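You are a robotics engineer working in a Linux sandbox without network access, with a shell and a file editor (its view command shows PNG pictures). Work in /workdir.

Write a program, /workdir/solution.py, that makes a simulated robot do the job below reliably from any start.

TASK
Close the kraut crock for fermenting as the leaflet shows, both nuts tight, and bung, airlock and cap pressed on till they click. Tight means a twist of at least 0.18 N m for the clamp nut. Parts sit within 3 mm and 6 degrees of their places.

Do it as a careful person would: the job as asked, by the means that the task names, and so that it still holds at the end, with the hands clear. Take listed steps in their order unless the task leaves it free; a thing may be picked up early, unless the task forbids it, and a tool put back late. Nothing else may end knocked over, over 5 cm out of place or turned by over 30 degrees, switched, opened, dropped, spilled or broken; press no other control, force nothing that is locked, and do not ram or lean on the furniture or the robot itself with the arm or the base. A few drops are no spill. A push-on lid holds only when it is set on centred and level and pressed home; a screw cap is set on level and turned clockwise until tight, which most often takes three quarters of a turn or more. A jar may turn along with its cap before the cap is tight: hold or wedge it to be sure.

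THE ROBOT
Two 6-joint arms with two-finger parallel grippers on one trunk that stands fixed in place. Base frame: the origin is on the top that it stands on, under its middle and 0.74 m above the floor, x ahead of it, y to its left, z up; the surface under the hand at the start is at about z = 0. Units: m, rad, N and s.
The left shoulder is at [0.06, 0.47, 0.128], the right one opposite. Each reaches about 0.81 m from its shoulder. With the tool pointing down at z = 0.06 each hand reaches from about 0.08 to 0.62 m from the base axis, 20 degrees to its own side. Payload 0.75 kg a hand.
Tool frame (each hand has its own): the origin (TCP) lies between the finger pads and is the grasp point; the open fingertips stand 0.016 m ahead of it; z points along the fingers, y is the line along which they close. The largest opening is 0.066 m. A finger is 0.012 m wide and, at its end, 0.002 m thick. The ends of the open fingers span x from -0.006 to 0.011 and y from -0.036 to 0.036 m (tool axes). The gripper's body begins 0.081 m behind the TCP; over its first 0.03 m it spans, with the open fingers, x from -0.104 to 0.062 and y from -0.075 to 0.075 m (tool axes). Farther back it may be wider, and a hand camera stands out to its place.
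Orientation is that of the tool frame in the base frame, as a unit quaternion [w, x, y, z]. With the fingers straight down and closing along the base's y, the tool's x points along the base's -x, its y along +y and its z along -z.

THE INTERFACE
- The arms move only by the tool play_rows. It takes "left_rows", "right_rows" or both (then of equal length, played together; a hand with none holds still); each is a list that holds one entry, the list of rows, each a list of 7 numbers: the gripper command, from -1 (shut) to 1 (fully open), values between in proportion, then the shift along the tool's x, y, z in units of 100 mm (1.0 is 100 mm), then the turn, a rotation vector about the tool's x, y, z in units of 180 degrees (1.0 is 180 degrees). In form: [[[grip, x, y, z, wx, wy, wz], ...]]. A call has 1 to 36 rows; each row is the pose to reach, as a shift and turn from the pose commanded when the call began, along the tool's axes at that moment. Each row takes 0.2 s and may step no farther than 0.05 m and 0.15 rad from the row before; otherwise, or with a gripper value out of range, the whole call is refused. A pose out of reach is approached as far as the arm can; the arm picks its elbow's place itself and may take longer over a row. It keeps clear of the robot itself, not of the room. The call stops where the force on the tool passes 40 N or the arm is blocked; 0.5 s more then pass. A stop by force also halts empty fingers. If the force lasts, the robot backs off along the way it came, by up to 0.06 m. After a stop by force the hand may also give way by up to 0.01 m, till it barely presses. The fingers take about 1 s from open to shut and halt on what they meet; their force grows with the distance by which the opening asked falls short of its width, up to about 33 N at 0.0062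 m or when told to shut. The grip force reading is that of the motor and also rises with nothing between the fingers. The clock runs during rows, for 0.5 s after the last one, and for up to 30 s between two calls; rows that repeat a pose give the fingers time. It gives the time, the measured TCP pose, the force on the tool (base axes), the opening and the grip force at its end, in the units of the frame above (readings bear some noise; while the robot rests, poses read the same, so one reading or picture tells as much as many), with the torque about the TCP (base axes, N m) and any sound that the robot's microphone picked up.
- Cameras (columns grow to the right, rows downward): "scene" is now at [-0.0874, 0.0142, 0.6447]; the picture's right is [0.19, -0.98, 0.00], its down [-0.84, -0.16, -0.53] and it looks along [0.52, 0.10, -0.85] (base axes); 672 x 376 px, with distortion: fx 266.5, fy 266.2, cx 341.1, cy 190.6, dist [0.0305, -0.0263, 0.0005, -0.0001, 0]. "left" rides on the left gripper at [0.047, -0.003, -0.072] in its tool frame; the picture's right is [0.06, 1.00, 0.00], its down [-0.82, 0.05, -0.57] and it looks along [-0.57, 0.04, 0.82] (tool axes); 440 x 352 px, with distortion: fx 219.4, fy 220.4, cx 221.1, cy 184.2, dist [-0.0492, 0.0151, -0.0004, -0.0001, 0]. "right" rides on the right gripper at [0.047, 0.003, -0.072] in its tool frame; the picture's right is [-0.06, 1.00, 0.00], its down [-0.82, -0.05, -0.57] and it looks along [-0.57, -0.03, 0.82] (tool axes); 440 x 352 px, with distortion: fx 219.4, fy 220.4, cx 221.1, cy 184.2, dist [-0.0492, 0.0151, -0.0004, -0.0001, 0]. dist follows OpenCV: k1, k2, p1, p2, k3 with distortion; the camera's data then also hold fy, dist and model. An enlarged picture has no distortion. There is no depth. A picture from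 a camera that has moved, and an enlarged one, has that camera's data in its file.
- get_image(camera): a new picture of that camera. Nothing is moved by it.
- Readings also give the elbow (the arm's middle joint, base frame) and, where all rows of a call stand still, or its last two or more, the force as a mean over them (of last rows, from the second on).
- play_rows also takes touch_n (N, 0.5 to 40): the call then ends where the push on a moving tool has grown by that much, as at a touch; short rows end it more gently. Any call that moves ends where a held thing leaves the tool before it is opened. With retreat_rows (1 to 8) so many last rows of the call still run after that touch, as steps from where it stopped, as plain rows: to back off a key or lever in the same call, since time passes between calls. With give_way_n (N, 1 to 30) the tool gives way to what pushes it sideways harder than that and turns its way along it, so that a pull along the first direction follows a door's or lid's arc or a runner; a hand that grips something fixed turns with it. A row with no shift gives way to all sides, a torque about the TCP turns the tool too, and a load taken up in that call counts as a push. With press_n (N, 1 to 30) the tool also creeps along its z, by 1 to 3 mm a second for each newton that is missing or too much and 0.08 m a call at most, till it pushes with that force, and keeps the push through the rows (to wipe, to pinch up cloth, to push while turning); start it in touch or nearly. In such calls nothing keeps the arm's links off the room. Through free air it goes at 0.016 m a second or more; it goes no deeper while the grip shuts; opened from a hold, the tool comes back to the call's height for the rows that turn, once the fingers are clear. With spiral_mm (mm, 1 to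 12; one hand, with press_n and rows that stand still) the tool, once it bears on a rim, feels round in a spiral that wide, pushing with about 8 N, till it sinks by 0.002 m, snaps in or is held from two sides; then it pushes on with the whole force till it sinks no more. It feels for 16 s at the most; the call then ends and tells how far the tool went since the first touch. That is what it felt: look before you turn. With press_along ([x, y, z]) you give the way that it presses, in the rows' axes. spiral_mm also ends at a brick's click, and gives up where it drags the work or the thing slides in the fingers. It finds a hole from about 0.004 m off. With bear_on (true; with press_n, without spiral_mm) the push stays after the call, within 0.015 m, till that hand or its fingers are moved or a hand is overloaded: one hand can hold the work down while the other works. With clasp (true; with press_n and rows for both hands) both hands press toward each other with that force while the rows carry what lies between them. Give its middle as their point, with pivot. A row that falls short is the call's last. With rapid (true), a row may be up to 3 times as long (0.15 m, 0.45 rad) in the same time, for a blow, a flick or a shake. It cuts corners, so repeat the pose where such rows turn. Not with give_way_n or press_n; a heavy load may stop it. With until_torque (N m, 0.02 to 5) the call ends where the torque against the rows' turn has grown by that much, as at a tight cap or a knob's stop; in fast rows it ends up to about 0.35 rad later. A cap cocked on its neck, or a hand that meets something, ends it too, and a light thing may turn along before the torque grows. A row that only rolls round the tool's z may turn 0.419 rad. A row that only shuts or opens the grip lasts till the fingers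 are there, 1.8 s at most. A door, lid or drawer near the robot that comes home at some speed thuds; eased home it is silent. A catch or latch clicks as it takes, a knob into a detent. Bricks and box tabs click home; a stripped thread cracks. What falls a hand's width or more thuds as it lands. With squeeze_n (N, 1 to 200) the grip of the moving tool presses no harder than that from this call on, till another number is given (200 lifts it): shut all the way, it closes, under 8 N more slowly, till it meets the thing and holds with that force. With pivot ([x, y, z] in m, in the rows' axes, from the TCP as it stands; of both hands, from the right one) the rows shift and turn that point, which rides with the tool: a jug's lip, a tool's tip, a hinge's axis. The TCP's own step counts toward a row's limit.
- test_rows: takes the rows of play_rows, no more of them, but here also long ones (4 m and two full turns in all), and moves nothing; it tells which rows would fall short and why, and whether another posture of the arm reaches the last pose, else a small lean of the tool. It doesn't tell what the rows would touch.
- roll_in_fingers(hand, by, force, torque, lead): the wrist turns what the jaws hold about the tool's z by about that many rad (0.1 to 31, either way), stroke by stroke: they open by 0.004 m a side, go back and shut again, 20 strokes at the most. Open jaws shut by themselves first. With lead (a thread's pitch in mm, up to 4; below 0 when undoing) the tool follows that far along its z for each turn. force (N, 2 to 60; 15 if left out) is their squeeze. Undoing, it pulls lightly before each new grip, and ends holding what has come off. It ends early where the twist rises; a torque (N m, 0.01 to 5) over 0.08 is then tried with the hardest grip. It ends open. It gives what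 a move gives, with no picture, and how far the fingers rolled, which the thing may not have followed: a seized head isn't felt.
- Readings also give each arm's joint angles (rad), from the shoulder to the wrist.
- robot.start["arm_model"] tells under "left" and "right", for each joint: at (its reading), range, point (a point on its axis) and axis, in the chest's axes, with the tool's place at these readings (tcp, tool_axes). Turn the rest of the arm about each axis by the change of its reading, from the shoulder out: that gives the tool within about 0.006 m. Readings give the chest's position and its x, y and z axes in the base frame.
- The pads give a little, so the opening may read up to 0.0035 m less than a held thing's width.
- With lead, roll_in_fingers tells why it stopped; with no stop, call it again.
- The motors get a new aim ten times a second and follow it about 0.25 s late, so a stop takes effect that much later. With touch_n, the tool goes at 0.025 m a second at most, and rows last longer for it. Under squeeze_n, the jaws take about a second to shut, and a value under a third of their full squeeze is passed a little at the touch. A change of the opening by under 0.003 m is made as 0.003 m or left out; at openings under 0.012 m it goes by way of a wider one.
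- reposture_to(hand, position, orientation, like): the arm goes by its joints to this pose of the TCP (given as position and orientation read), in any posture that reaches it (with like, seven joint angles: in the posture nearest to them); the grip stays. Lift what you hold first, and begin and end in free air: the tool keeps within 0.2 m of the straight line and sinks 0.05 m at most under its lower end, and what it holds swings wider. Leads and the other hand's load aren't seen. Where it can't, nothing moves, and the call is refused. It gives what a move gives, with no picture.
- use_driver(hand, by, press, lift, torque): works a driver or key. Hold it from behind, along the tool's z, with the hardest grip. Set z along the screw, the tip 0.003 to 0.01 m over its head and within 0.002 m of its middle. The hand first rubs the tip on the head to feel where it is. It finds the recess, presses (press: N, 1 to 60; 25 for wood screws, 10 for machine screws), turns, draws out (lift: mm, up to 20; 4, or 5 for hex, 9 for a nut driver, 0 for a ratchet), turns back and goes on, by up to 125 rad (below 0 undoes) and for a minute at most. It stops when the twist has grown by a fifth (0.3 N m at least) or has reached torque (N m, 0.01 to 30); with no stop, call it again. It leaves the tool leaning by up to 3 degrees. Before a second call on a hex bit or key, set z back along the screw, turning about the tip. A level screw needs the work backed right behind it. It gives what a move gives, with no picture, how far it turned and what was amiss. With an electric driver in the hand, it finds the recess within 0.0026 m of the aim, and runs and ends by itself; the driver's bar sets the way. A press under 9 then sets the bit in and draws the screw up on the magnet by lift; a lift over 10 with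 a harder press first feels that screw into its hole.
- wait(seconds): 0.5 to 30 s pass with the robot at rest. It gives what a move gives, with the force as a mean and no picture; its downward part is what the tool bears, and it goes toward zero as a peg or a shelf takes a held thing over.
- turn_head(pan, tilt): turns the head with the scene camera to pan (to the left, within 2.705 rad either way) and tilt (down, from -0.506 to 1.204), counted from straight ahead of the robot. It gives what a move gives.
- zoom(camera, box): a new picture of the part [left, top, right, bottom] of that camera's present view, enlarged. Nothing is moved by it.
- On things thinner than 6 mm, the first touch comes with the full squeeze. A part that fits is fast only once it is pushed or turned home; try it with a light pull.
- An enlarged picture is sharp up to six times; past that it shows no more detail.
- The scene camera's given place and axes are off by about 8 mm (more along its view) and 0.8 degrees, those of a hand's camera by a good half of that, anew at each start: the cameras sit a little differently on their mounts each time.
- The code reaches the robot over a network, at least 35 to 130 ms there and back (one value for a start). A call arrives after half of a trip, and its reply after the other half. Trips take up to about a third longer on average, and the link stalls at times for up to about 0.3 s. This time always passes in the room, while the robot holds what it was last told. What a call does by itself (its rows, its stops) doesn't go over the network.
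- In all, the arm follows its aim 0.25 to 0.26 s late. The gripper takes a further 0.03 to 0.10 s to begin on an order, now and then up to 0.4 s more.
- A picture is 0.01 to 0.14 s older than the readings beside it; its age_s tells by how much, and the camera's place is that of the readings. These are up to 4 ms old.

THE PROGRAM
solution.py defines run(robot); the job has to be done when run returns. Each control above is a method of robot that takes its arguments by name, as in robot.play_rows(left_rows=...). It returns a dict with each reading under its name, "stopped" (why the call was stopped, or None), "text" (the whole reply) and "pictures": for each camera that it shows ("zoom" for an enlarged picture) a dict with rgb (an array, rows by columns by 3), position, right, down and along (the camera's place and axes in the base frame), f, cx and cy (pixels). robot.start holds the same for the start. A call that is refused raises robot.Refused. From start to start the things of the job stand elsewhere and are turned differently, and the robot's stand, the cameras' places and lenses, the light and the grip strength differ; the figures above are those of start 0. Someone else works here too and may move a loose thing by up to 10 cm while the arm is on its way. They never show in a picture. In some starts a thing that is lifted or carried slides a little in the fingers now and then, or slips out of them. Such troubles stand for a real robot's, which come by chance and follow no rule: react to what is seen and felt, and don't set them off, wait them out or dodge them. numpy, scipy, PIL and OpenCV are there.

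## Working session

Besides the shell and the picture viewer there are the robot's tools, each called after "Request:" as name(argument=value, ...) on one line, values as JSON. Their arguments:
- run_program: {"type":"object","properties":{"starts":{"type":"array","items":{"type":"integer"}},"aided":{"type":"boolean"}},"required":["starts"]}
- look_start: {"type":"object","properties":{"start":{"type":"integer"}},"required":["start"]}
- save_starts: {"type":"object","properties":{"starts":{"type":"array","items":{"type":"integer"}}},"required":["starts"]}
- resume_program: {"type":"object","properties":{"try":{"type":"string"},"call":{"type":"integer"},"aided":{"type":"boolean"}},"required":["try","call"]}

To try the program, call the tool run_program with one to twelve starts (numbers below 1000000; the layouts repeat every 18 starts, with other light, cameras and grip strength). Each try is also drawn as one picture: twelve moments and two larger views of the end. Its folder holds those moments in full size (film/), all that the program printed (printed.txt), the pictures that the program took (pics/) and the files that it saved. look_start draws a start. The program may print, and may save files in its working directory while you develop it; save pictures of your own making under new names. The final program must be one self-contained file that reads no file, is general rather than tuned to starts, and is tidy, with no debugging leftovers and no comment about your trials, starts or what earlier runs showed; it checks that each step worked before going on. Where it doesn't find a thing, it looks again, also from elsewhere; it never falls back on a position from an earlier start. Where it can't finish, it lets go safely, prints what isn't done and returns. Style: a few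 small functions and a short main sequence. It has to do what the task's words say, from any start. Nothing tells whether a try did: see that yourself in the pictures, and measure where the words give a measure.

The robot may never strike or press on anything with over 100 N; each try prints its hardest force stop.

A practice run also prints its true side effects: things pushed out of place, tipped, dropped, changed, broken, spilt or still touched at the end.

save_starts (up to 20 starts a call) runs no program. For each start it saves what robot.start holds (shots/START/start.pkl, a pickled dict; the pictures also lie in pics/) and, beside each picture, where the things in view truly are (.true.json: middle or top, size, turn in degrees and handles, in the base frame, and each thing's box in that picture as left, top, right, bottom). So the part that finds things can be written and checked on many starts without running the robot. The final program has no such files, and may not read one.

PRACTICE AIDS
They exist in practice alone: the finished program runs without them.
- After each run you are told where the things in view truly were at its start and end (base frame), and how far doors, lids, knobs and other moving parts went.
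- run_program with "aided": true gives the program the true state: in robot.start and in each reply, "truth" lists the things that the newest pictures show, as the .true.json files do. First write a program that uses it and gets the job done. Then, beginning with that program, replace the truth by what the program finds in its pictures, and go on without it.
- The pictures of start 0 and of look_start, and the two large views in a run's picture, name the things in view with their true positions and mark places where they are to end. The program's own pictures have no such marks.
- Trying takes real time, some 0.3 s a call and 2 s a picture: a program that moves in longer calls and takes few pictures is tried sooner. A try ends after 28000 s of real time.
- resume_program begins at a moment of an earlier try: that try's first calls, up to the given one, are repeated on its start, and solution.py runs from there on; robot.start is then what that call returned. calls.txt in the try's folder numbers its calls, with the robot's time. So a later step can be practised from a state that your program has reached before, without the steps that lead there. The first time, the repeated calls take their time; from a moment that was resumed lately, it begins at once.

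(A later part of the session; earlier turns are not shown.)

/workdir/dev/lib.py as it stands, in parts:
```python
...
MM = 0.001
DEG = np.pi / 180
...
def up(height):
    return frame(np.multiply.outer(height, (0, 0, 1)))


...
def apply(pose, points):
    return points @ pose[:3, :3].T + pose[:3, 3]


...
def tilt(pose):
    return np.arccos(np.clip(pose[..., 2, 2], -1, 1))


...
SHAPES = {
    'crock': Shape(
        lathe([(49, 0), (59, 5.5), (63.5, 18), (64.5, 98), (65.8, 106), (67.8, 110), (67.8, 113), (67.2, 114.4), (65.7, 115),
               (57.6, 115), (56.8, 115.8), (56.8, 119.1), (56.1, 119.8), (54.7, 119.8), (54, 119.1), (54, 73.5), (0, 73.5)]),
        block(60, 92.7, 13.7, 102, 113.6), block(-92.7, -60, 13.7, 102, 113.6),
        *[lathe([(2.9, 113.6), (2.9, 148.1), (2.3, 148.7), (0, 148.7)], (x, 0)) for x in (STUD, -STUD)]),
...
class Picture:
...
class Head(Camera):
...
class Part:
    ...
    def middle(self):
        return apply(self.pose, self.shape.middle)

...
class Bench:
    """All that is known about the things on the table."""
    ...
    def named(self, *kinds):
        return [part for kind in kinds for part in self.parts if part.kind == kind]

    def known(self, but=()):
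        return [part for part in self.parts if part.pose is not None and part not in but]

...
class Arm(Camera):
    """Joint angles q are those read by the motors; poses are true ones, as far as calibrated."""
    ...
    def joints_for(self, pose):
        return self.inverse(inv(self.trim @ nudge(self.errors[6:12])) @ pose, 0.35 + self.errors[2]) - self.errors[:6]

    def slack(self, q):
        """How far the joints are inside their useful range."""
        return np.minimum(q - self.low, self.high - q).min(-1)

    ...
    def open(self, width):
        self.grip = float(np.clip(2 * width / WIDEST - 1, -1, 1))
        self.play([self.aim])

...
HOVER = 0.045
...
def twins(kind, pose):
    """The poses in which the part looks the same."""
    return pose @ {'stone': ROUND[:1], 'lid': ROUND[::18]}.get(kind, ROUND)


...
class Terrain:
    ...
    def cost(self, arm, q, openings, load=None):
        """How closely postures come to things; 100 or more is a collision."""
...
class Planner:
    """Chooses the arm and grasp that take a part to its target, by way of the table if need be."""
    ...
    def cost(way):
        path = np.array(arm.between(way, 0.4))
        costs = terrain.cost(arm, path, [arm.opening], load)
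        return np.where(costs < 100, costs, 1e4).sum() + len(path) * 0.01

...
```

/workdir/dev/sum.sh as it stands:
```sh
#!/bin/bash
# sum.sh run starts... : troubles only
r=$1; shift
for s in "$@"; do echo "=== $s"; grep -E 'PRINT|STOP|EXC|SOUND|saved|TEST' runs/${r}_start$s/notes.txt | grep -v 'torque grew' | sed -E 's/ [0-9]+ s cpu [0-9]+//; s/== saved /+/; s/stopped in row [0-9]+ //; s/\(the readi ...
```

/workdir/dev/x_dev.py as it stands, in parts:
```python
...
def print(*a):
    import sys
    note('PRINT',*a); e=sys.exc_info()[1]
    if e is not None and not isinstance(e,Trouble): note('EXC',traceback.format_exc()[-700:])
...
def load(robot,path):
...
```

Request:
run_program(starts=[109,114,115,116,122,124,111,113,117,123,110,121])

```text
start 109: the program ran to its end; ended at 3107 s after 1788 calls; force stops 0; side effects: none; picture: runs/040_start109/film.png
truly, at the start (base frame, m): kraut crock middle [0.461, 0.095, 0.075], turned 88.0 degrees; pressing grid middle [0.232, 0.26, 0.019], turned 97.0 degrees; weight stone middle [0.35, 0.167, 0.016], turned -88.0 degrees; weight stone middle [0.422, 0.331, 0.016], turned 18.0 degrees; rubber seal middle [0.333, 0.573, 0.004], turned -20.0 degrees; crock lid middle [0.472, -0.156, 0.013], turned 90.0 degrees; airlock bell middle [0.345, -0.22, 0.015], turned -108.0 degrees; clamp nut middle [0.568, 0.203, 0.008], turned -91.0 degrees; clamp nut middle [0.153, 0.05, 0.008], turned 45.0 degrees; rubber bung middle [0.245, 0.108, 0.012], turned 124.0 degrees; airlock cup middle [0.308, -0.149, 0.017], turned 40.0 degrees; dust cap middle [0.187, -0.159, 0.006], turned 2.0 degrees; airlock holder middle [0.285, -0.02, 0.012], turned -90.0 degrees; kraut crock leaflet middle [0.699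, 0.153, 0.133], turned -91.0 degrees
truly, at the end (base frame, m): kraut crock middle [0.454, 0.094, 0.075], turned 85.0 degrees; weight stone middle [0.425, 0.095, 0.094], turned 85.0 degrees; weight stone middle [0.484, 0.091, 0.094], turned -95.0 degrees; rubber seal middle [0.455, 0.093, 0.119], turned 53.0 degrees; crock lid middle [0.455, 0.093, 0.136], turned -95.0 degrees; airlock bell middle [0.457, 0.093, 0.183], turned 15.0 degrees; clamp nut middle [0.448, 0.014, 0.142], turned -171.0 degrees; clamp nut middle [0.461, 0.173, 0.142], turned 52.0 degrees; rubber bung middle [0.455, 0.092, 0.148], turned 109.0 degrees; airlock cup middle [0.455, 0.092, 0.173], turned 132.0 degrees; dust cap middle [0.455, 0.092, 0.2], turned -72.0 degrees

start 114: the program ran to its end; ended at 7062 s after 3987 calls; force stops 0; side effects: none; picture: runs/040_start114/film.png
truly, at the start (base frame, m): kraut crock middle [0.495, 0.113, 0.075], turned 90.0 degrees; pressing grid middle [0.251, 0.23, 0.019], turned -166.0 degrees; weight stone middle [0.383, 0.315, 0.016], turned -8.0 degrees; weight stone middle [0.365, 0.105, 0.016], turned -76.0 degrees; rubber seal middle [0.323, 0.478, 0.004], turned -128.0 degrees; crock lid middle [0.44, -0.115, 0.013], turned 74.0 degrees; airlock bell middle [0.241, -0.269, 0.015], turned 8.0 degrees; clamp nut middle [0.133, 0.329, 0.008], turned 30.0 degrees; clamp nut middle [0.241, 0.018, 0.008], turned 84.0 degrees; rubber bung middle [0.265, 0.114, 0.012], turned 125.0 degrees; airlock cup middle [0.154, -0.162, 0.017], turned -79.0 degrees; dust cap middle [0.371, -0.385, 0.006], turned -32.0 degrees; airlock holder middle [0.285, -0.12, 0.012], turned -90.0 degrees; kraut crock leaflet middle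 [0.692, 0.051, 0.133], turned -90.0 degrees
truly, at the end (base frame, m): kraut crock middle [0.466, 0.11, 0.075], turned 60.0 degrees; pressing grid middle [0.467, 0.107, 0.094], turned 143.0 degrees; weight stone middle [0.493, 0.095, 0.094], turned -119.0 degrees; weight stone middle [0.442, 0.123, 0.094], turned 60.0 degrees; rubber seal middle [0.466, 0.109, 0.119], turned -134.0 degrees; crock lid middle [0.465, 0.109, 0.136], turned 60.0 degrees; airlock bell middle [0.466, 0.108, 0.183], turned 69.0 degrees; clamp nut middle [0.427, 0.04, 0.142], turned 34.0 degrees; clamp nut middle [0.506, 0.179, 0.142], turned 60.0 degrees; rubber bung middle [0.465, 0.109, 0.149], turned 137.0 degrees; airlock cup middle [0.465, 0.109, 0.173], turned 72.0 degrees; dust cap middle [0.465, 0.109, 0.2], turned 38.0 degrees; airlock holder middle [0.285, -0.12, 0.012], turned -90.0 degrees

start 115: the program ran to its end; ended at 2474 s after 1439 calls; force stops 0; side effects: none; picture: runs/040_start115/film.png
truly, at the start (base frame, m): kraut crock middle [0.372, 0.152, 0.075], turned -1.0 degrees; pressing grid middle [0.184, 0.326, 0.019], turned -66.0 degrees; weight stone middle [0.329, 0.32, 0.016], turned -54.0 degrees; weight stone middle [0.421, 0.366, 0.016], turned 77.0 degrees; rubber seal middle [0.303, 0.554, 0.004], turned -64.0 degrees; crock lid middle [0.37, -0.151, 0.013], turned -86.0 degrees; airlock bell middle [0.124, -0.326, 0.015], turned 85.0 degrees; clamp nut middle [0.16, 0.029, 0.008], turned -18.0 degrees; clamp nut middle [0.194, 0.158, 0.008], turned -134.0 degrees; rubber bung middle [0.484, -0.12, 0.012], turned -7.0 degrees; airlock cup middle [0.415, 0.023, 0.017], turned -171.0 degrees; dust cap middle [0.149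, -0.193, 0.006], turned -138.0 degrees; airlock holder middle [0.235, -0.07, 0.012], turned -90.0 degrees; kraut crock leaflet middle [0.644, 0.1, 0.133], turned -90.0 degrees
truly, at the end (base frame, m): kraut crock middle [0.372, 0.153, 0.075], turned -3.0 degrees; weight stone middle [0.374, 0.182, 0.094], turned -3.0 degrees; weight stone middle [0.37, 0.124, 0.094], turned 176.0 degrees; rubber seal middle [0.372, 0.153, 0.119], turned -138.0 degrees; crock lid middle [0.372, 0.152, 0.136], turned 177.0 degrees; airlock bell middle [0.374, 0.151, 0.183], turned -169.0 degrees; clamp nut middle [0.292, 0.157, 0.142], turned -112.0 degrees; clamp nut middle [0.452, 0.148, 0.142], turned 31.0 degrees; rubber bung middle [0.372, 0.152, 0.148], turned -99.0 degrees; airlock cup middle [0.372, 0.152, 0.173], turned 49.0 degrees; dust cap middle [0.372, 0.152, 0.2], turned 129.0 degrees

start 116: the program ran to its end; ended at 3430 s after 1983 calls; force stops 2, the hardest at 41 N; side effects: none; picture: runs/040_start116/film.png
truly, at the start (base frame, m): kraut crock middle [0.403, -0.073, 0.075], turned -89.0 degrees; pressing grid middle [0.241, 0.071, 0.019], turned -167.0 degrees; weight stone middle [0.432, 0.102, 0.016], turned -75.0 degrees; weight stone middle [0.189, 0.222, 0.016], turned -89.0 degrees; rubber seal middle [0.401, 0.317, 0.004], turned 159.0 degrees; crock lid middle [0.442, -0.393, 0.013], turned -21.0 degrees; airlock bell middle [0.112, -0.185, 0.015], turned -163.0 degrees; clamp nut middle [0.169, -0.279, 0.008], turned 76.0 degrees; clamp nut middle [0.091, -0.28, 0.008], turned -70.0 degrees; rubber bung middle [0.233, -0.149, 0.012], turned -122.0 degrees; airlock cup middle [0.416, -0.221, 0.017], turned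 17.0 degrees; dust cap middle [0.176, -0.391, 0.006], turned -115.0 degrees; airlock holder middle [0.235, -0.27, 0.012], turned -90.0 degrees; kraut crock leaflet middle [0.62, -0.038, 0.133], turned -92.0 degrees
truly, at the end (base frame, m): kraut crock middle [0.404, -0.077, 0.075], turned -92.0 degrees; pressing grid middle [0.405, -0.076, 0.094], turned 170.0 degrees; weight stone middle [0.376, -0.075, 0.094], turned 88.0 degrees; rubber seal middle [0.405, -0.076, 0.119], turned 136.0 degrees; crock lid middle [0.405, -0.076, 0.136], turned 88.0 degrees; airlock bell middle [0.402, -0.076, 0.211], turned 74.0 degrees; clamp nut middle [0.407, 0.003, 0.142], turned 147.0 degrees; clamp nut middle [0.402, -0.157, 0.142], turned -113.0 degrees; rubber bung middle [0.404, -0.076, 0.148], turned -124.0 degrees; airlock cup middle [0.404, -0.076, 0.173], turned -94.0 degrees; dust cap middle [0.176, -0.391, 0.006], turned -115.0 degrees; kraut crock leaflet middle [0.62, -0.038, 0.133], turned -92.0 degrees; airlock holder middle [0.235, -0.27, 0.012], turned -90.0 degrees
EXC Trouble('too many tries')

start 122: the program ran to its end; ended at 2974 s after 1662 calls; force stops 0; side effects: none; picture: runs/040_start122/film.png
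truly, at the start (base frame, m): kraut crock middle [0.37, -0.04, 0.075], turned 20.0 degrees; pressing grid middle [0.092, 0.17, 0.019], turned -104.0 degrees; weight stone middle [0.289, 0.126, 0.016], turned -59.0 degrees; weight stone middle [0.432, 0.128, 0.016], turned -97.0 degrees; rubber seal middle [0.228, 0.386, 0.004], turned 71.0 degrees; crock lid middle [0.343, -0.31, 0.013], turned -108.0 degrees; airlock bell middle [-0.003, -0.298, 0.015], turned -44.0 degrees; clamp nut middle [0.202, 0.051, 0.008], turned -102.0 degrees; clamp nut middle [0.026, -0.248, 0.008], turned -35.0 degrees; rubber bung middle [0.16, -0.005, 0.012], turned 58.0 degrees; airlock cup middle [0.106, -0.19, 0.017], turned 179.0 degrees; dust cap middle [0.112, -0.325, 0.006], turned 119.0 degrees; airlock holder middle [0.185, -0.17, 0.012], turned -90.0 degrees; kraut crock leaflet middle [0.597, -0.018, 0.133], turned -90.0 degrees
truly, at the end (base frame, m): kraut crock middle [0.372, -0.044, 0.075], turned 11.0 degrees; weight stone middle [0.377, -0.073, 0.094], turned -169.0 degrees; weight stone middle [0.366, -0.016, 0.094], turned 12.0 degrees; rubber seal middle [0.373, -0.045, 0.119], turned -81.0 degrees; crock lid middle [0.372, -0.043, 0.136], turned -169.0 degrees; airlock bell middle [0.372, -0.043, 0.183], turned -124.0 degrees; clamp nut middle [0.293, -0.06, 0.142], turned -118.0 degrees; clamp nut middle [0.45, -0.028, 0.142], turned -166.0 degrees; rubber bung middle [0.372, -0.043, 0.149], turned -52.0 degrees; airlock cup middle [0.372, -0.043, 0.173], turned 93.0 degrees; dust cap middle [0.372, -0.043, 0.2], turned -31.0 degrees; airlock holder middle [0.185, -0.17, 0.012], turned -90.0 degrees

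start 124: the program ran to its end; ended at 3631 s after 2118 calls; force stops 0; side effects: none; picture: runs/040_start124/film.png
truly, at the start (base frame, m): kraut crock middle [0.379, -0.094, 0.075], turned -97.0 degrees; pressing grid middle [0.02, 0.155, 0.019], turned 22.0 degrees; weight stone middle [0.297, 0.088, 0.016], turned 149.0 degrees; weight stone middle [0.403, 0.272, 0.016], turned 161.0 degrees; rubber seal middle [0.207, 0.346, 0.004], turned 128.0 degrees; crock lid middle [0.308, -0.35, 0.013], turned -84.0 degrees; airlock bell middle [0.027, -0.227, 0.015], turned 44.0 degrees; clamp nut middle [0.389, 0.114, 0.008], turned -89.0 degrees; clamp nut middle [0.137, -0.105, 0.008], turned 127.0 degrees; rubber bung middle [0.135, -0.254, 0.012], turned 107.0 degrees; airlock cup middle [0.148, 0.004, 0.017], turned 100.0 degrees; dust cap middle [0.179, -0.395, 0.006], turned 153.0 degrees; airlock holder middle [0.185, -0.22, 0.012], turned -90.0 degrees; kraut crock leaflet middle [0.59, -0.023, 0.133], turned -91.0 degrees
truly, at the end (base frame, m): kraut crock middle [0.373, -0.091, 0.075], turned -97.0 degrees; weight stone middle [0.403, -0.094, 0.094], turned -97.0 degrees; weight stone middle [0.345, -0.087, 0.094], turned 83.0 degrees; rubber seal middle [0.373, -0.091, 0.119], turned -125.0 degrees; crock lid middle [0.372, -0.09, 0.136], turned 84.0 degrees; airlock bell middle [0.374, -0.089, 0.183], turned -1.0 degrees; clamp nut middle [0.382, -0.012, 0.142], turned -136.0 degrees; clamp nut middle [0.363, -0.171, 0.142], turned 115.0 degrees; rubber bung middle [0.372, -0.09, 0.149], turned 60.0 degrees; airlock cup middle [0.372, -0.09, 0.173], turned 86.0 degrees; dust cap middle [0.179, -0.395, 0.006],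 turned 153.0 degrees; airlock holder middle [0.185, -0.22, 0.012], turned -90.0 degrees
EXC Trouble('too many tries')

start 111: the program ran to its end; ended at 3243 s after 1898 calls; force stops 0; side effects: none; picture: runs/040_start111/film.png
truly, at the start (base frame, m): kraut crock middle [0.403, 0.069, 0.075], turned -97.0 degrees; pressing grid middle [0.195, 0.205, 0.019], turned 172.0 degrees; weight stone middle [0.527, 0.113, 0.016], turned 83.0 degrees; weight stone middle [0.228, 0.357, 0.016], turned 69.0 degrees; rubber seal middle [0.476, 0.409, 0.004], turned -87.0 degrees; crock lid middle [0.434, -0.217, 0.013], turned 85.0 degrees; airlock bell middle [0.154, -0.252, 0.015], turned -23.0 degrees; clamp nut middle [0.088, -0.082, 0.008], turned -64.0 degrees; clamp nut middle [0.244, -0.011, 0.008], turned -121.0 degrees; rubber bung middle [0.248, -0.343, 0.012], turned 110.0 degrees; airlock cup middle [0.157, -0.074, 0.017], turned -136.0 degrees; dust cap middle [0.249, -0.227, 0.006], turned -59.0 degrees; airlock holder middle [0.285, -0.12, 0.012], turned -90.0 degrees; kraut crock leaflet middle [0.681, 0.006, 0.133], turned -92.0 degrees
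truly, at the end (base frame, m): kraut crock middle [0.402, 0.067, 0.075], turned -101.0 degrees; pressing grid middle [0.402, 0.066, 0.094], turned 160.0 degrees; weight stone middle [0.432, 0.061, 0.094], turned -101.0 degrees; weight stone middle [0.373, 0.073, 0.094], turned 80.0 degrees; rubber seal middle [0.402, 0.067, 0.119], turned -60.0 degrees; crock lid middle [0.403, 0.066, 0.136], turned 79.0 degrees; airlock bell middle [0.404, 0.064, 0.183], turned -20.0 degrees; clamp nut middle [0.387, -0.011, 0.142], turned 125.0 degrees; clamp nut middle [0.417, 0.146, 0.142], turned -140.0 degrees; rubber bung middle [0.403, 0.066, 0.149], turned 102.0 degrees; airlock cup middle [0.403, 0.066, 0.173], turned 77.0 degrees; dust cap middle [0.403, 0.066, 0.2], turned 52.0 degrees; airlock holder middle [0.285, -0.12, 0.012], turned -90.0 degrees

start 113: the program ran to its end; ended at 3531 s after 2027 calls; force stops 0; side effects: none; picture: runs/040_start113/film.png
truly, at the start (base frame, m): kraut crock middle [0.448, -0.029, 0.075], turned -152.0 degrees; pressing grid middle [0.196, 0.306, 0.019], turned -97.0 degrees; weight stone middle [0.247, 0.157, 0.016], turned 174.0 degrees; weight stone middle [0.511, 0.144, 0.016], turned -24.0 degrees; rubber seal middle [0.509, 0.304, 0.004], turned -89.0 degrees; crock lid middle [0.463, -0.34, 0.013], turned 81.0 degrees; airlock bell middle [0.23, -0.459, 0.015], turned -45.0 degrees; clamp nut middle [0.288, -0.129, 0.008], turned 90.0 degrees; clamp nut middle [0.274, -0.049, 0.008], turned -69.0 degrees; rubber bung middle [0.208, -0.235, 0.012], turned -151.0 degrees; airlock cup middle [0.363, -0.183, 0.017], turned 113.0 degrees; dust cap middle [0.142, -0.296, 0.006], turned 150.0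 degrees; airlock holder middle [0.285, -0.22, 0.012], turned -90.0 degrees; kraut crock leaflet middle [0.691, -0.022, 0.133], turned -87.0 degrees
truly, at the end (base frame, m): kraut crock middle [0.47, 0.007, 0.075], turned -128.0 degrees; pressing grid middle [0.472, 0.01, 0.094], turned -104.0 degrees; weight stone middle [0.493, -0.012, 0.094], turned -128.0 degrees; weight stone middle [0.449, 0.025, 0.094], turned 52.0 degrees; rubber seal middle [0.471, 0.007, 0.119], turned -87.0 degrees; crock lid middle [0.471, 0.008, 0.138], turned -127.0 degrees; airlock bell middle [0.23, -0.459, 0.015], turned -45.0 degrees; clamp nut middle [0.519, 0.071, 0.142], turned 23.0 degrees; clamp nut middle [0.43, -0.053, 0.152], turned -19.0 degrees; rubber bung middle [0.208, -0.235, 0.012], turned -151.0 degrees; airlock cup middle [0.363, -0.183, 0.017], turned 113.0 degrees; dust cap middle [0.142, -0.296, 0.006], turned 150.0 degrees; airlock holder middle [0.285, -0.22, 0.012], turned -90.0 degrees
EXC Trouble('too many tries')

start 117: the program ran to its end; ended at 3276 s after 1760 calls; force stops 0; side effects: none; picture: runs/040_start117/film.png
truly, at the start (base frame, m): kraut crock middle [0.377, 0.075, 0.075], turned -95.0 degrees; pressing grid middle [0.143, 0.203, 0.019], turned -21.0 degrees; weight stone middle [0.524, 0.157, 0.016], turned 152.0 degrees; weight stone middle [0.516, 0.273, 0.016], turned 169.0 degrees; rubber seal middle [0.478, 0.458, 0.004], turned 78.0 degrees; crock lid middle [0.474, -0.182, 0.013], turned 101.0 degrees; airlock bell middle [0.306, -0.235, 0.015], turned 72.0 degrees; clamp nut middle [0.411, 0.229, 0.008], turned -89.0 degrees; clamp nut middle [0.211, -0.04, 0.008], turned -169.0 degrees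; rubber bung middle [0.521, 0.031, 0.012], turned 47.0 degrees; airlock cup middle [0.162, -0.336, 0.017], turned -154.0 degrees; dust cap middle [0.168, -0.162, 0.006], turned -66.0 degrees; airlock holder middle [0.285, -0.12, 0.012], turned -90.0 degrees; kraut crock leaflet middle [0.694, 0.05, 0.133], turned -90.0 degrees
truly, at the end (base frame, m): kraut crock middle [0.377, 0.068, 0.075], turned -103.0 degrees; weight stone middle [0.407, 0.061, 0.094], turned -103.0 degrees; weight stone middle [0.349, 0.074, 0.094], turned 77.0 degrees; rubber seal middle [0.377, 0.067, 0.119], turned 20.0 degrees; crock lid middle [0.377, 0.067, 0.136], turned -103.0 degrees; airlock bell middle [0.379, 0.065, 0.183], turned 175.0 degrees; clamp nut middle [0.395, 0.146, 0.142], turned 152.0 degrees; clamp nut middle [0.359, -0.01, 0.142], turned 63.0 degrees; rubber bung middle [0.377, 0.067, 0.149], turned 167.0 degrees; airlock cup middle [0.377, 0.067, 0.173], turned 38.0 degrees; dust cap middle [0.377, 0.067, 0.2], turned -70.0 degrees; airlock holder middle [0.285, -0.12, 0.012], turned -90.0 degrees

start 123: the program ran to its end; ended at 2925 s after 1642 calls; force stops 1, the hardest at 40 N; side effects: none; picture: runs/040_start123/film.png
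truly, at the start (base frame, m): kraut crock middle [0.381, -0.014, 0.075], turned -97.0 degrees; pressing grid middle [0.136, 0.048, 0.019], turned 15.0 degrees; weight stone middle [0.353, 0.156, 0.016], turned 83.0 degrees; weight stone middle [0.504, 0.159, 0.016], turned 49.0 degrees; rubber seal middle [0.424, 0.361, 0.004], turned -63.0 degrees; crock lid middle [0.482, -0.233, 0.013], turned 89.0 degrees; airlock bell middle [0.097, -0.239, 0.015], turned 100.0 degrees; clamp nut middle [0.257, -0.105, 0.008], turned -55.0 degrees; clamp nut middle [0.11, -0.291, 0.008], turned 43.0 degrees; rubber bung middle [0.242, -0.012, 0.012], turned 0.0 degrees; airlock cup middle [0.422, -0.432, 0.017], turned -150.0 degrees; dust cap middle [0.263, -0.346, 0.006], turned -122.0 degrees; airlock holder middle [0.285, -0.22, 0.012], turned -90.0 degrees; kraut crock leaflet middle [0.701, -0.04, 0.133], turned -90.0 degrees
truly, at the end (base frame, m): kraut crock middle [0.394, -0.019, 0.075], turned -95.0 degrees; weight stone middle [0.423, -0.021, 0.094], turned -95.0 degrees; weight stone middle [0.363, -0.017, 0.094], turned 85.0 degrees; rubber seal middle [0.395, -0.02, 0.119], turned -39.0 degrees; crock lid middle [0.395, -0.019, 0.136], turned -95.0 degrees; airlock bell middle [0.396, -0.017, 0.183], turned 69.0 degrees; clamp nut middle [0.401, 0.06, 0.142], turned -67.0 degrees; clamp nut middle [0.388, -0.099, 0.142], turned -47.0 degrees; rubber bung middle [0.395, -0.019, 0.149], turned 13.0 degrees; airlock cup middle [0.395, -0.019, 0.173], turned -52.0 degrees; dust cap middle [0.395, -0.019, 0.2], turned -63.0 degrees; airlock holder middle [0.285, -0.22, 0.012], turned -90.0 degrees

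start 110: the program ran to its end; ended at 2896 s after 1606 calls; force stops 0; side effects: none; picture: runs/040_start110/film.png
truly, at the start (base frame, m): kraut crock middle [0.365, 0.05, 0.075], turned -90.0 degrees; pressing grid middle [0.107, 0.156, 0.019], turned 27.0 degrees; weight stone middle [0.409, 0.253, 0.016], turned -79.0 degrees; weight stone middle [0.306, 0.223, 0.016], turned -101.0 degrees; rubber seal middle [0.479, 0.481, 0.004], turned 24.0 degrees; crock lid middle [0.466, -0.273, 0.013], turned -108.0 degrees; airlock bell middle [0.188, -0.074, 0.015], turned 55.0 degrees; clamp nut middle [0.554, 0.221, 0.008], turned -30.0 degrees; clamp nut middle [0.476, 0.164, 0.008], turned 98.0 degrees; rubber bung middle [0.33, -0.249, 0.012], turned 12.0 degrees; airlock cup middle [0.527, -0.106, 0.017], turned 140.0 degrees; dust cap middle [0.282, -0.421, 0.006], turned 138.0 degrees; airlock holder middle [0.285, -0.12, 0.012], turned -90.0 degrees; kraut crock leaflet middle [0.694, 0.05, 0.133], turned -90.0 degrees
truly, at the end (base frame, m): kraut crock middle [0.365, 0.047, 0.075], turned -93.0 degrees; weight stone middle [0.336, 0.049, 0.094], turned 87.0 degrees; weight stone middle [0.393, 0.046, 0.094], turned -93.0 degrees; rubber seal middle [0.365, 0.048, 0.119], turned -29.0 degrees; crock lid middle [0.365, 0.046, 0.136], turned -93.0 degrees; airlock bell middle [0.366, 0.045, 0.183], turned 131.0 degrees; clamp nut middle [0.369, 0.127, 0.142], turned 34.0 degrees; clamp nut middle [0.361, -0.032, 0.142], turned -138.0 degrees; rubber bung middle [0.365, 0.046, 0.149], turned 148.0 degrees; airlock cup middle [0.365, 0.046, 0.173], turned -76.0 degrees; dust cap middle [0.365, 0.046, 0.2], turned -75.0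 degrees; airlock holder middle [0.285, -0.12, 0.012], turned -90.0 degrees

start 121: the program ran to its end; ended at 2975 s after 1645 calls; force stops 0; side effects: none; picture: runs/040_start121/film.png
truly, at the start (base frame, m): kraut crock middle [0.398, 0.043, 0.075], turned -90.0 degrees; pressing grid middle [0.193, 0.149, 0.019], turned -138.0 degrees; weight stone middle [0.484, 0.233, 0.016], turned 121.0 degrees; weight stone middle [0.456, 0.367, 0.016], turned 156.0 degrees; rubber seal middle [0.268, 0.396, 0.004], turned -8.0 degrees; crock lid middle [0.446, -0.178, 0.013], turned 86.0 degrees; airlock bell middle [0.29, -0.281, 0.015], turned 18.0 degrees; clamp nut middle [0.095, -0.01, 0.008], turned -75.0 degrees; rubber bung middle [0.54, 0.059, 0.012], turned 168.0 degrees; airlock cup middle [0.153, -0.155, 0.017], turned 8.0 degrees; dust cap middle [0.208, -0.325, 0.006], turned 140.0 degrees; airlock holder middle [0.285, -0.12, 0.012], turned -90.0 degrees; kraut crock leaflet middle [0.693, 0.006, 0.133], turned -91.0 degrees
truly, at the end (base frame, m): kraut crock middle [0.399, 0.042, 0.075], turned -89.0 degrees; pressing grid middle [0.399, 0.041, 0.094], turned -106.0 degrees; weight stone middle [0.37, 0.042, 0.094], turned 91.0 degrees; weight stone middle [0.429, 0.042, 0.094], turned -89.0 degrees; rubber seal middle [0.399, 0.042, 0.119], turned 33.0 degrees; crock lid middle [0.398, 0.042, 0.136], turned 91.0 degrees; airlock bell middle [0.29, -0.281, 0.015], turned 18.0 degrees; clamp nut middle [0.4, -0.038, 0.142], turned -109.0 degrees; clamp nut middle [0.397, 0.122, 0.142], turned -58.0 degrees; rubber bung middle [0.398, 0.042, 0.149], turned 109.0 degrees; airlock cup middle [0.153, -0.155,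 0.017], turned 8.0 degrees; dust cap middle [0.208, -0.325, 0.006], turned 140.0 degrees; airlock holder middle [0.285, -0.12, 0.012], turned -90.0 degrees
EXC Trouble('too many tries')
```

```bash
cd /workdir; dev/sum.sh 040 109 114 115 116 122 124 111 113 117 123 110 121
```

```text
=== 109
[78] +ready [126] +grid [213] +stone1 [296] +stone2 [310] +chk1 [324] +chk2 [344] trying again: missed the seal [395] +seal [479] +lid [659] +run1 [1088] +run2 [1236] +tight2 [1390] +tight1 [1453] +again2 [1511] snap [1516] +bung [1566] trying again: the cup is not where it was [1614] snap [1615] pop [1617] snap [1621] +cup [1696] +bell [1779] snap [1785] +cap 
=== 114
[71] +ready [125] +grid [225] +stone1 [289] trying again: the stone has shifted too far in the fingers [325] trying again: the stone lies otherwise than it seemed [407] +stone2 [423] +chk1 [440] +chk2 [531] trying again: the seal does not sit right [559] trying again: missed the seal [577] +seal [659] +lid [878] +run1 [1287] +run2 [1675] trying again: the nut does not get tight [2026] trying again: the nut is not seen at the crock [2426] trying again: the nut does not get tight [2823] trying again: the nut does not get tight [3130] +tight2 [3290] +tight1 [3603] +again2 [3630] trying again: the bung is not seen at the crock [3716] snap [3721] +bung [3795] snap [3803] +cup [3887] +bell [3978] snap [3984] +cap 
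=== 115
[71] +ready [128] +grid [186] +stone1 [241] +stone2 [256] +chk1 [271] +chk2 [321] +seal [403] +lid [577] +run1 [744] +run2 [901] +tight2 [1058] +tight1 [1106] +again2 [1201] snap [1206] +bung [1248] snap [1250] pop [1251] snap [1255] +cup [1340] +bell [1430] snap [1436] +cap 
=== 116
[73] +ready [128] +grid [246] +stone1 [338] +stone2 [413] trying again: the stone does not sit right [429] +chk1 [443] +chk2 [514] +seal [572] +lid [959] +run1 [1122] +run2 [1271] +tight2 [1562] +tight1 [1611] +again2 [1670] STOP (right hand): the force on the tool passed its limit at 40 N  [1691] snap [1691] STOP (right hand): the force on the tool passed its limit at 41 N  [1697] +bung [1765] snap [1772] +cup [1792] trying again: missed the bell [1821] STOP (right hand): the held thing left the tool [1822] trying again: the arm was held up: (right hand): the held thing left the tool; the comma [1839] trying again: the bell is not seen at the crock [1855] trying again: the bell is not seen at the crock [1871] trying again: no way to grip the bell where it seems to be [1886] trying again: no way to grip the bell where it seems to be [1901] trying again: the bell is not seen at the crock [1917] trying again: the bell is not seen at the crock [1933] trying again: the bell is not seen at the crock [1949] trying again: no way to grip the bell where it seems to be [1966] trying again: no way to grip the bell where it seems to be [1983] trying again: the bell is not seen at the crock [1983] EXC (Trouble('too many tries'), ['attempt']) [1983] +exc 
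=== 122
[71] +ready [125] +grid [212] +stone1 [301] +stone2 [315] +chk1 [330] +chk2 [377] +seal [434] +lid [862] +run1 [1038] +run2 [1197] +tight2 [1348] +tight1 [1398] +again2 [1456] snap [1461] +bung [1539] snap [1546] +cup [1590] +bell [1653] snap [1659] +cap 
=== 124
[71] +ready [160] +grid [256] trying again: the stone does not sit right [273] +stone1 [290] trying again: the stone is not where it was [359] +stone2 [374] +chk1 [389] +chk2 [476] +seal [534] +lid [964] +run1 [1132] +run2 [1295] +tight2 [1460] +tight1 [1511] +again2 [1570] snap [1575] +bung [1627] snap [1634] +cup [1678] +bell [1686] trying again: no way to grip the cap where it seems to be [1753] trying again: the cap is not to be found [1759] trying again: no way to grip the cap where it seems to be [1826] trying again: the cap is not to be found [1832] trying again: no way to grip the cap where it seems to be [1899] trying again: the cap is not to be found [1905] trying again: no way to grip the cap where it seems to be [1972] trying again: the cap is not to be found [1978] trying again: no way to grip the cap where it seems to be [2045] trying again: the cap is not to be found [2051] trying again: no way to grip the cap where it seems to be [2118] trying again: the cap is not to be found [2118] EXC (Trouble('too many tries'), ['attempt']) [2118] +exc 
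=== 111
[84] +ready [146] +grid [202] +stone1 [278] trying again: the stone has shifted too far in the fingers [319] trying again: the stone lies otherwise than it seemed [406] +stone2 [421] +chk1 [437] +chk2 [485] +seal [564] +lid [741] +run1 [1077] +run2 [1342] +tight2 [1481] +tight1 [1553] +again2 [1646] snap [1651] +bung [1724] snap [1731] +cup [1802] +bell [1889] snap [1895] +cap 
=== 113
[71] +ready [166] +grid [261] trying again: the stone has shifted too far in the fingers [406] +stone1 [525] +stone2 [541] +chk1 [558] +chk2 [631] +seal [696] +lid [1232] +run1 [1321] trying again: the nut does not sit right [1397] trying again: the nut does not sit right [1504] trying again: the nut does not go in [1535] trying again: the nut lies otherwise than it seemed [1655] trying again: the nut is not seen at the crock [1738] trying again: the nut is not to be found [1817] trying again: the nut is not to be found [1848] trying again: the nut is not where it was [1877] trying again: no way to move the nut [1908] trying again: the nut is not where it was [1944] trying again: the nut is not where it was [2027] trying again: the nut is not to be found [2027] EXC (Trouble('too many tries'), ['attempt']) [2027] +exc 
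=== 117
[72] +ready [127] +grid [196] trying again: the stone does not sit right [212] +stone1 [267] +stone2 [333] +chk1 [348] +chk2 [432] +seal [512] +lid [683] +run1 [1041] +run2 [1187] +tight2 [1342] +tight1 [1393] +again2 [1441] trying again: the bung is not where it was [1500] snap [1505] +bung [1576] snap [1583] +cup [1660] +bell [1751] snap [1757] +cap 
=== 123
[71] +ready [128] +grid [234] +stone1 [337] +stone2 [352] +chk1 [368] +chk2 [424] +seal [450] STOP (right hand): the held thing left the tool [451] trying again: the arm was held up: (right hand): the held thing left the tool; the comman [514] +lid [791] +run1 [964] +run2 [1109] +tight2 [1311] +tight1 [1362] +again2 [1423] snap [1428] +bung [1470] STOP (right hand): the force on the tool passed its limit at 40 N  [1471] trying again: the arm was held up: (right hand): the force on the tool passed its limit  [1522] snap [1529] +cup [1575] +bell [1633] snap [1639] +cap 
=== 110
[75] +ready [117] +grid [171] +stone1 [225] +stone2 [241] +chk1 [256] +chk2 [305] +seal [386] +lid [556] +run1 [900] +run2 [1050] +tight2 [1199] +tight1 [1258] +again2 [1343] snap [1348] +bung [1426] snap [1427] pop [1452] snap [1457] +cup [1511] +bell [1597] snap [1603] +cap 
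=== 121
[77] +ready [137] +grid [189] +stone1 [252] +stone2 [268] +chk1 [284] +chk2 [326] +seal [403] +lid [597] +run1 [993] +run2 [1196] +tight2 [1344] +tight1 [1398] +again2 [1460] snap [1465] +bung [1478] trying again: the cup lies otherwise than it seemed [1493] trying again: the cup lies otherwise than it seemed [1508] trying again: the cup lies otherwise than it seemed [1523] trying again: the cup lies otherwise than it seemed [1538] trying again: the cup lies otherwise than it seemed [1553] trying again: the cup lies otherwise than it seemed [1568] trying again: the cup lies otherwise than it seemed [1583] trying again: the cup lies otherwise than it seemed [1599] trying again: the cup lies otherwise than it seemed [1615] trying again: the cup lies otherwise than it seemed [1630] trying again: the cup lies otherwise than it seemed [1645] trying again: the cup lies otherwise than it seemed [1645] EXC (Trouble('too many tries'), ['attempt']) [1645] +exc 
```

```bash
cd /workdir && cat dev/v.py; cat dev/z.py; python3 - <<'E'
import pickle,numpy as np,sys
sys.path.insert(0,'dev')
from lib import *
np.set_printoptions(suppress=True,precision=1,linewidth=200)
L=pickle.load(open('runs/040_start121/log.pkl','rb'))['log']
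for l in L:
    if l['kinds'][0]=='cup' and (l['call']<100 or 1465<l['call']<1510):
        T=l['poses'][0]
        print(l['call'],round(l['q'],2),apply(T,SHAPES['cup'].middle)*1e3,'axis',T[:3,2].round(2),'az %.0f'%(np.arctan2(T[1,2],T[0,2])/DEG))
E
```

```text
"""v.py cols scale run_start:call[r][:n] ..."""
import sys; sys.path.insert(0,'/workdir/dev')
from view import *
import functools
@functools.lru_cache(3)
def ent(r): return pickle.load(open(f'/workdir/runs/{r}/log.pkl','rb'))['log']
if __name__=='__main__':
  run=sys.argv[1]; cols,H=int(sys.argv[2]),float(sys.argv[3]); ims=[]
  for spec in sys.argv[4:]:
    s,c,raw,n=re.match(r'(\d+):(\d+)(r?):?(-?\d*)',spec).groups(); es=[e for e in ent(f'{run}_start{s}') if e['call']==int(c)]
    for e in ([es[int(n)]] if n else es):
        p=repic(e['pic']); im=draw(e,H/p.size[1],bool(raw),''); w=int(H*1.25)
        if im.shape[1]>w:
            u=int(p.pixels(e['poses'][0],SHAPES[e['kinds'][0]].middle)[0][0]*H/p.size[1]); x=int(np.clip(u-w//2,0,im.shape[1]-w)); im=im[:,x:x+w].copy()
        cv2.rectangle(im,(0,0),(200,18),(0,0,0),-1); cv2.putText(im,spec+' %s %.2f'%(e['kinds'][0],e['q']),(3,14),0,.45,(0,255,255),1,cv2.LINE_AA); ims.append(im)
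  sheet(ims,cols)
"""z.py run cols size radius_mm start:call[r]:n ... crops round first body"""
import sys; sys.path.insert(0,'/workdir/dev')
from v import *
run=sys.argv[1]; cols,H,R=int(sys.argv[2]),int(sys.argv[3]),float(sys.argv[4]); ims=[]
for spec in sys.argv[5:]:
    s,c,raw,n=re.match(r'(\d+):(\d+)(r?):?(-?\d*)',spec).groups(); es=[e for e in ent(f'{run}_start{s}') if e['call']==int(c)]
    for e in ([es[int(n)]] if n else es):
        p=repic(e['pic']); uv,z=p.pixels(e['poses'][0],SHAPES[e['kinds'][0]].middle); r=R*MM*p.f/float(z); k=H/2/r
        M=np.array([[k,0,H/2-k*uv[0]],[0,k,H/2-k*uv[1]]])
        im=cv2.warpAffine((255*(p.rgb[...,::-1]/255.)**.65).astype(np.uint8),M,(H,H),flags=cv2.INTER_CUBIC)
        if not raw:
            B=[(SHAPES[a],T) for a,T in zip(e['kinds'],e['poses'])]; D=p.depths(B)
            for j,(sh,T) in enumerate(B):
                for u,v in p.pixels(T,sh.points[p.visible(sh,T,D)])[0]@M[:,:2].T+M[:,2]: cv2.circle(im,(int(u*8),int(v*8)),8,(0,255,0) if j else (255,0,255),-1,cv2.LINE_AA,3)
        cv2.putText(im,spec,(3,14),0,.45,(0,255,255),1,cv2.LINE_AA); ims.append(im)
sheet(ims,cols)
42 0.11 [ 145.3 -139.3   29.5] axis [ 0. -0.  1.] az -86
42 0.37 [ 161.5 -149.7   16.6] axis [1.  0.1 0. ] az 8
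42 0.41 [ 179.2 -147.2   16.4] axis [-1.  -0.1 -0. ] az -172
83 0.09 [ 146.  -141.6   29.4] axis [-0. -0.  1.] az -116
83 0.36 [ 161.5 -149.7   16.6] axis [1.  0.1 0. ] az 8
83 0.4 [ 179.2 -147.2   16.4] axis [-1.  -0.1 -0. ] az -172
1474 0.11 [ 145.3 -139.4   29.5] axis [ 0. -0.  1.] az -89
1474 0.37 [ 161.5 -149.7   16.5] axis [1.  0.1 0. ] az 8
1474 0.41 [ 179.2 -147.2   16.4] axis [-1.  -0.1 -0. ] az -172
1478 0.43 [ 180.  -145.5   17.1] axis [-1.  -0.1  0. ] az -172
1478 0.61 [ 163.4 -147.8   17.6] axis [ 1.   0.1 -0. ] az 8
1478 0.05 [ 179.4 -147.4   29.3] axis [-0.  0.  1.] az 177
1478 0.38 [ 162.6 -148.    16.7] axis [ 1.   0.1 -0. ] az 8
1478 0.41 [ 180.  -145.5   17.2] axis [-1.  -0.1  0. ] az -172
1488 0.08 [ 145.7 -141.7   29.5] axis [-0. -0.  1.] az -118
1488 0.36 [ 161.5 -149.7   16.6] axis [1.  0.1 0. ] az 8
1488 0.4 [ 179.2 -147.1   16.5] axis [-1.  -0.1 -0. ] az -172
1493 0.39 [ 178.7 -146.2   16.6] axis [-1.  -0.1 -0. ] az -172
1493 0.58 [ 162.9 -148.4   17.4] axis [1.  0.1 0. ] az 8
1493 0.09 [ 178.8 -147.5   29.5] axis [-0.  0.  1.] az 179
1493 0.28 [ 180.3 -145.9   16.9] axis [-1.  -0.1 -0. ] az -172
1493 0.59 [ 163.  -148.4   17.4] axis [1.  0.1 0. ] az 8
1504 0.11 [ 145.3 -139.4   29.4] axis [-0. -0.  1.] az -91
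1504 0.36 [ 161.5 -149.7   16.6] axis [1.  0.1 0. ] az 8
1504 0.42 [ 179.2 -147.2   16.4] axis [-1.  -0.1 -0. ] az -172
1508 0.31 [ 181.2 -145.4   17.5] axis [-1.  -0.1 -0. ] az -172
1508 0.63 [ 163.6 -147.9   17.3] axis [ 1.   0.1 -0. ] az 8
1508 0.03 [ 179.5 -146.4   29.4] axis [ 0. -0.  1.] az -75
1508 0.57 [ 164.3 -147.8   16.1] axis [ 1.   0.1 -0. ] az 8
1508 0.4 [ 180.3 -145.5   16.5] axis [-1.  -0.1  0. ] az -172
```

```bash
cd /workdir && cat tmp/p1.py; cat > tmp/ld.py <<'E'
import pickle,sys,types
sys.path.insert(0,'/workdir/dev')
from lib import *
import lib
np.set_printoptions(suppress=True,precision=2,linewidth=200)
def load(run,tag):
    st=pickle.load(open(f'/workdir/runs/{run}/state_{tag}.pkl','rb')); robot=types.SimpleNamespace(start=st['start'])
    so=[]; arms=[Arm(robot,s,so) for s in('left','right')]; head=Head.__new__(Head); head.robot=robot; head.lens=Picture.__new__(Picture)
    head.correction,head.lens.pose,head.lens.f,head.lens.centre,head.lens.size=st['head']
    b=Bench(head,arms)
    for p,d in zip(b.parts,st['parts']): p.__dict__.update(d)
    for a,d in zip(arms,st['arms']):
        a.__dict__.update({k:v for k,v in d.items() if k not in('low','high','sounds')})
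        if a.load is not None: a.load=b.parts[a.load]
        a.failures=[]
    return b
E
python3 - <<'E'
import sys; sys.path.insert(0,'tmp')
from ld import *
b=load('040_start124','bell')
cap=b.named('cap')[0]; print(cap.middle, [(p.kind,p.middle.round(3)) for p in b.known() if not p.fitted])
arm=b.arms[1]; print(arm.shoulder, arm.errors)
pl=Planner(b,cap)
tools=(twins('cap',cap.pose)[:,None]@pl.grasps).reshape(-1,4,4)
q=arm.joints_for(up(0.002)@tools); qa=arm.joints_for(up(HOVER)@tools)
sl=np.minimum(arm.slack(q),arm.slack(qa))
c=pl.terrain.cost(arm,q,(38.9*MM,54*MM))
i=np.argsort(-sl)[:12]
for k in i: print(round(sl[k],3),q[k],qa[k],round(180-tilt(tools[k])/DEG),c[k])
print((sl>0).sum(), c[sl>0])
E
```

```text
import sys; sys.path.insert(0,'dev')
from util import *
import lib
def mkbench(k,seed=0):
    arms=[Arm(Fake,s,[]) for s in('left','right')]
    b=Bench(None,arms); rng=np.random.default_rng(seed)
    for a in arms: a.errors[:6]=rng.normal(size=6)*1.5*DEG*(seed>0)
    for t in LAY[k]:
        n,T=true_pose(t)
        p=[p for p in b.named(n) if p.pose is None][0]; p.pose=T
    return b
def seats(b): return [(s[2],s[3]) for s in leaflet_steps(b) if not s[0].startswith(('check','tighten'))]
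if __name__=='__main__':
  for k in map(int,sys.argv[2:]):
    b=mkbench(k,int(sys.argv[1])*(k+1)); out=[]; t0=time.time()
    for part,seat in seats(b):
        if part.pose is None: part.pose=seat.pose; out.append(part.kind+' hidden'); continue
        s=part.kind[:3]+':'
        dr=max(seat.drop,0); tg=Target(twins(part.kind,seat.pose@up(dr*MM)),(seat.entry-dr+14)*MM,np.array([-.087,.014,.645]))
        for i in range(4):
            try: pl=Planner(b,part); m=pl.first_move(tg)
            except Trouble as e: s+=' FAIL '+str(e); break
            tool=part.pose@m.grasp
            c=m.target.costs(m.arm,m.target.poses@m.grasp,pl.terrain,pl.handle)
            P=m.target.poses[c.argmin()]
            s+=' %s%d>%d(%.1f)'%(m.arm.side[0],180-tilt(tool)/DEG+.5,180-tilt(P@m.grasp)/DEG+.5,m.cost)
            part.pose=P
            if m.target is tg: break
        part.pose=seat.pose
        out.append(s)
    print(k,'%.0fs'%(time.time()-t0),'|'.join(out),flush=True)
[ 0.17 -0.4   0.01] [('leaflet', array([ 0.56, -0.02,  0.14])), ('crock', array([ 0.36, -0.09,  0.07])), ('holder', array([ 0.17, -0.22,  0.01])), ('cap', array([ 0.17, -0.4 ,  0.01]))]
[ 0.06 -0.47  0.13] [ 0.01  0.01 -0.01  0.01 -0.03  0.03 -0.01 -0.   -0.    0.    0.   -0.01  0.    0.   -0.    0.    0.   -0.  ]
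0.598 [ 0.53  0.17  2.35 -0.01  1.36 -0.04] [ 0.53  0.04  2.32 -0.01  1.52 -0.04] 40 200.0
0.594 [0.44 0.17 2.36 0.05 1.36 0.02] [0.44 0.04 2.32 0.04 1.52 0.02] 40 200.0
0.593 [ 0.61  0.16  2.36 -0.07  1.36 -0.09] [ 0.61  0.04  2.32 -0.07  1.52 -0.1 ] 40 200.0
0.582 [0.36 0.16 2.37 0.11 1.35 0.07] [0.36 0.03 2.33 0.1  1.51 0.09] 40 200.0
0.581 [ 0.7   0.16  2.37 -0.13  1.35 -0.15] [ 0.69  0.03  2.33 -0.13  1.51 -0.17] 40 200.0
0.567 [0.07 0.25 2.37 0.31 1.4  0.17] [0.07 0.11 2.35 0.3  1.55 0.22] 50 200.0
0.563 [0.28 0.15 2.39 0.17 1.33 0.12] [0.28 0.02 2.35 0.16 1.5  0.15] 40 200.0
0.541 [ 0.78  0.14  2.39 -0.19  1.33 -0.2 ] [ 0.78  0.01  2.35 -0.19  1.5  -0.23] 40 200.0
0.54 [0.16 0.27 2.34 0.24 1.43 0.13] [0.16 0.13 2.31 0.24 1.58 0.17] 50 200.0
0.535 [0.19 0.13 2.41 0.23 1.31 0.17] [ 0.19 -0.    2.38  0.22  1.48  0.21] 40 200.0
0.53 [-0.02  0.22  2.42  0.37  1.37  0.2 ] [-0.02  0.08  2.4   0.36  1.52  0.26] 50 200.0
0.518 [0.25 0.29 2.3  0.18 1.45 0.09] [0.25 0.15 2.28 0.18 1.6  0.12] 50 200.0
276 [200.  200.  100.  100.  105.  200.  200.  300.  200.  200.  100.  100.  105.  200.  200.  200.  200.  100.  100.  105.  200.  200.  200.  200.  100.  100.  105.  200.  200.  200.  200.  100.  100.
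 105.  200.  200.  200.  200.  100.  100.  105.  200.  200.  200.  200.  100.4 100.  105.  200.  200.  200.  200.  200.  200.  100.  105.  200.  200.  200.  200.  200.  200.  100.  105.  200.  200.
 200.  200.  200.4 300.  200.  200.  200.  105.  200.  200.  200.  200.  200.  200.4 300.  200.  200.  200.  200.  200.  200.  200.  200.  200.  200.4 300.  200.  200.  200.  200.  200.  200.  200.
 200.  200.  200.  300.  200.  200.  200.  200.  200.  200.  200.  200.  200.  205.  200.  200.  200.  200.  200.  200.  200.  200.  200.  200.  200.  200.  200.  200.  200.  200.  105.  105.  200.
 200.  200.  200.  200.  200.  105.  100.4 200.  200.  200.  200.  105.  100.4 100.4 205.  200.  200.  200.  200.  100.4 300.  200.  200.  200.  200.  200.  200.  200.  200.  200.  200.  200.  200.
 200.4 200.  200.  200.  200.  105.  200.  200.  200.  200.  200.  105.  100.4 300.  205.  200.  200.  200.  200.  200.  200.  100.4 100.4 200.  300.  205.  200.  200.  200.  200.  200.  105.  100.4
 100.4 200.  300.  205.  200.  200.  200.  200.  200.  200.  105.  100.4 200.  300.  200.4 200.  200.  200.  200.  200.  200.  200.  200.  105.  205.  200.  200.  200.  200.  200.  200.  200.  200.
 200.  200.  200.  200.  200.  200.  200.  200.  200.  200.  200.  200.  200.  200.  200.  200.  200.  200.  200.  200.  200.  105.  200.  200.  200.  200.  200.  200.  200.  200.  100.  105.  200.
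 200.  200.  200.  200.  200.  200.  100.  100.  105.  200.  200.  200.4]
```

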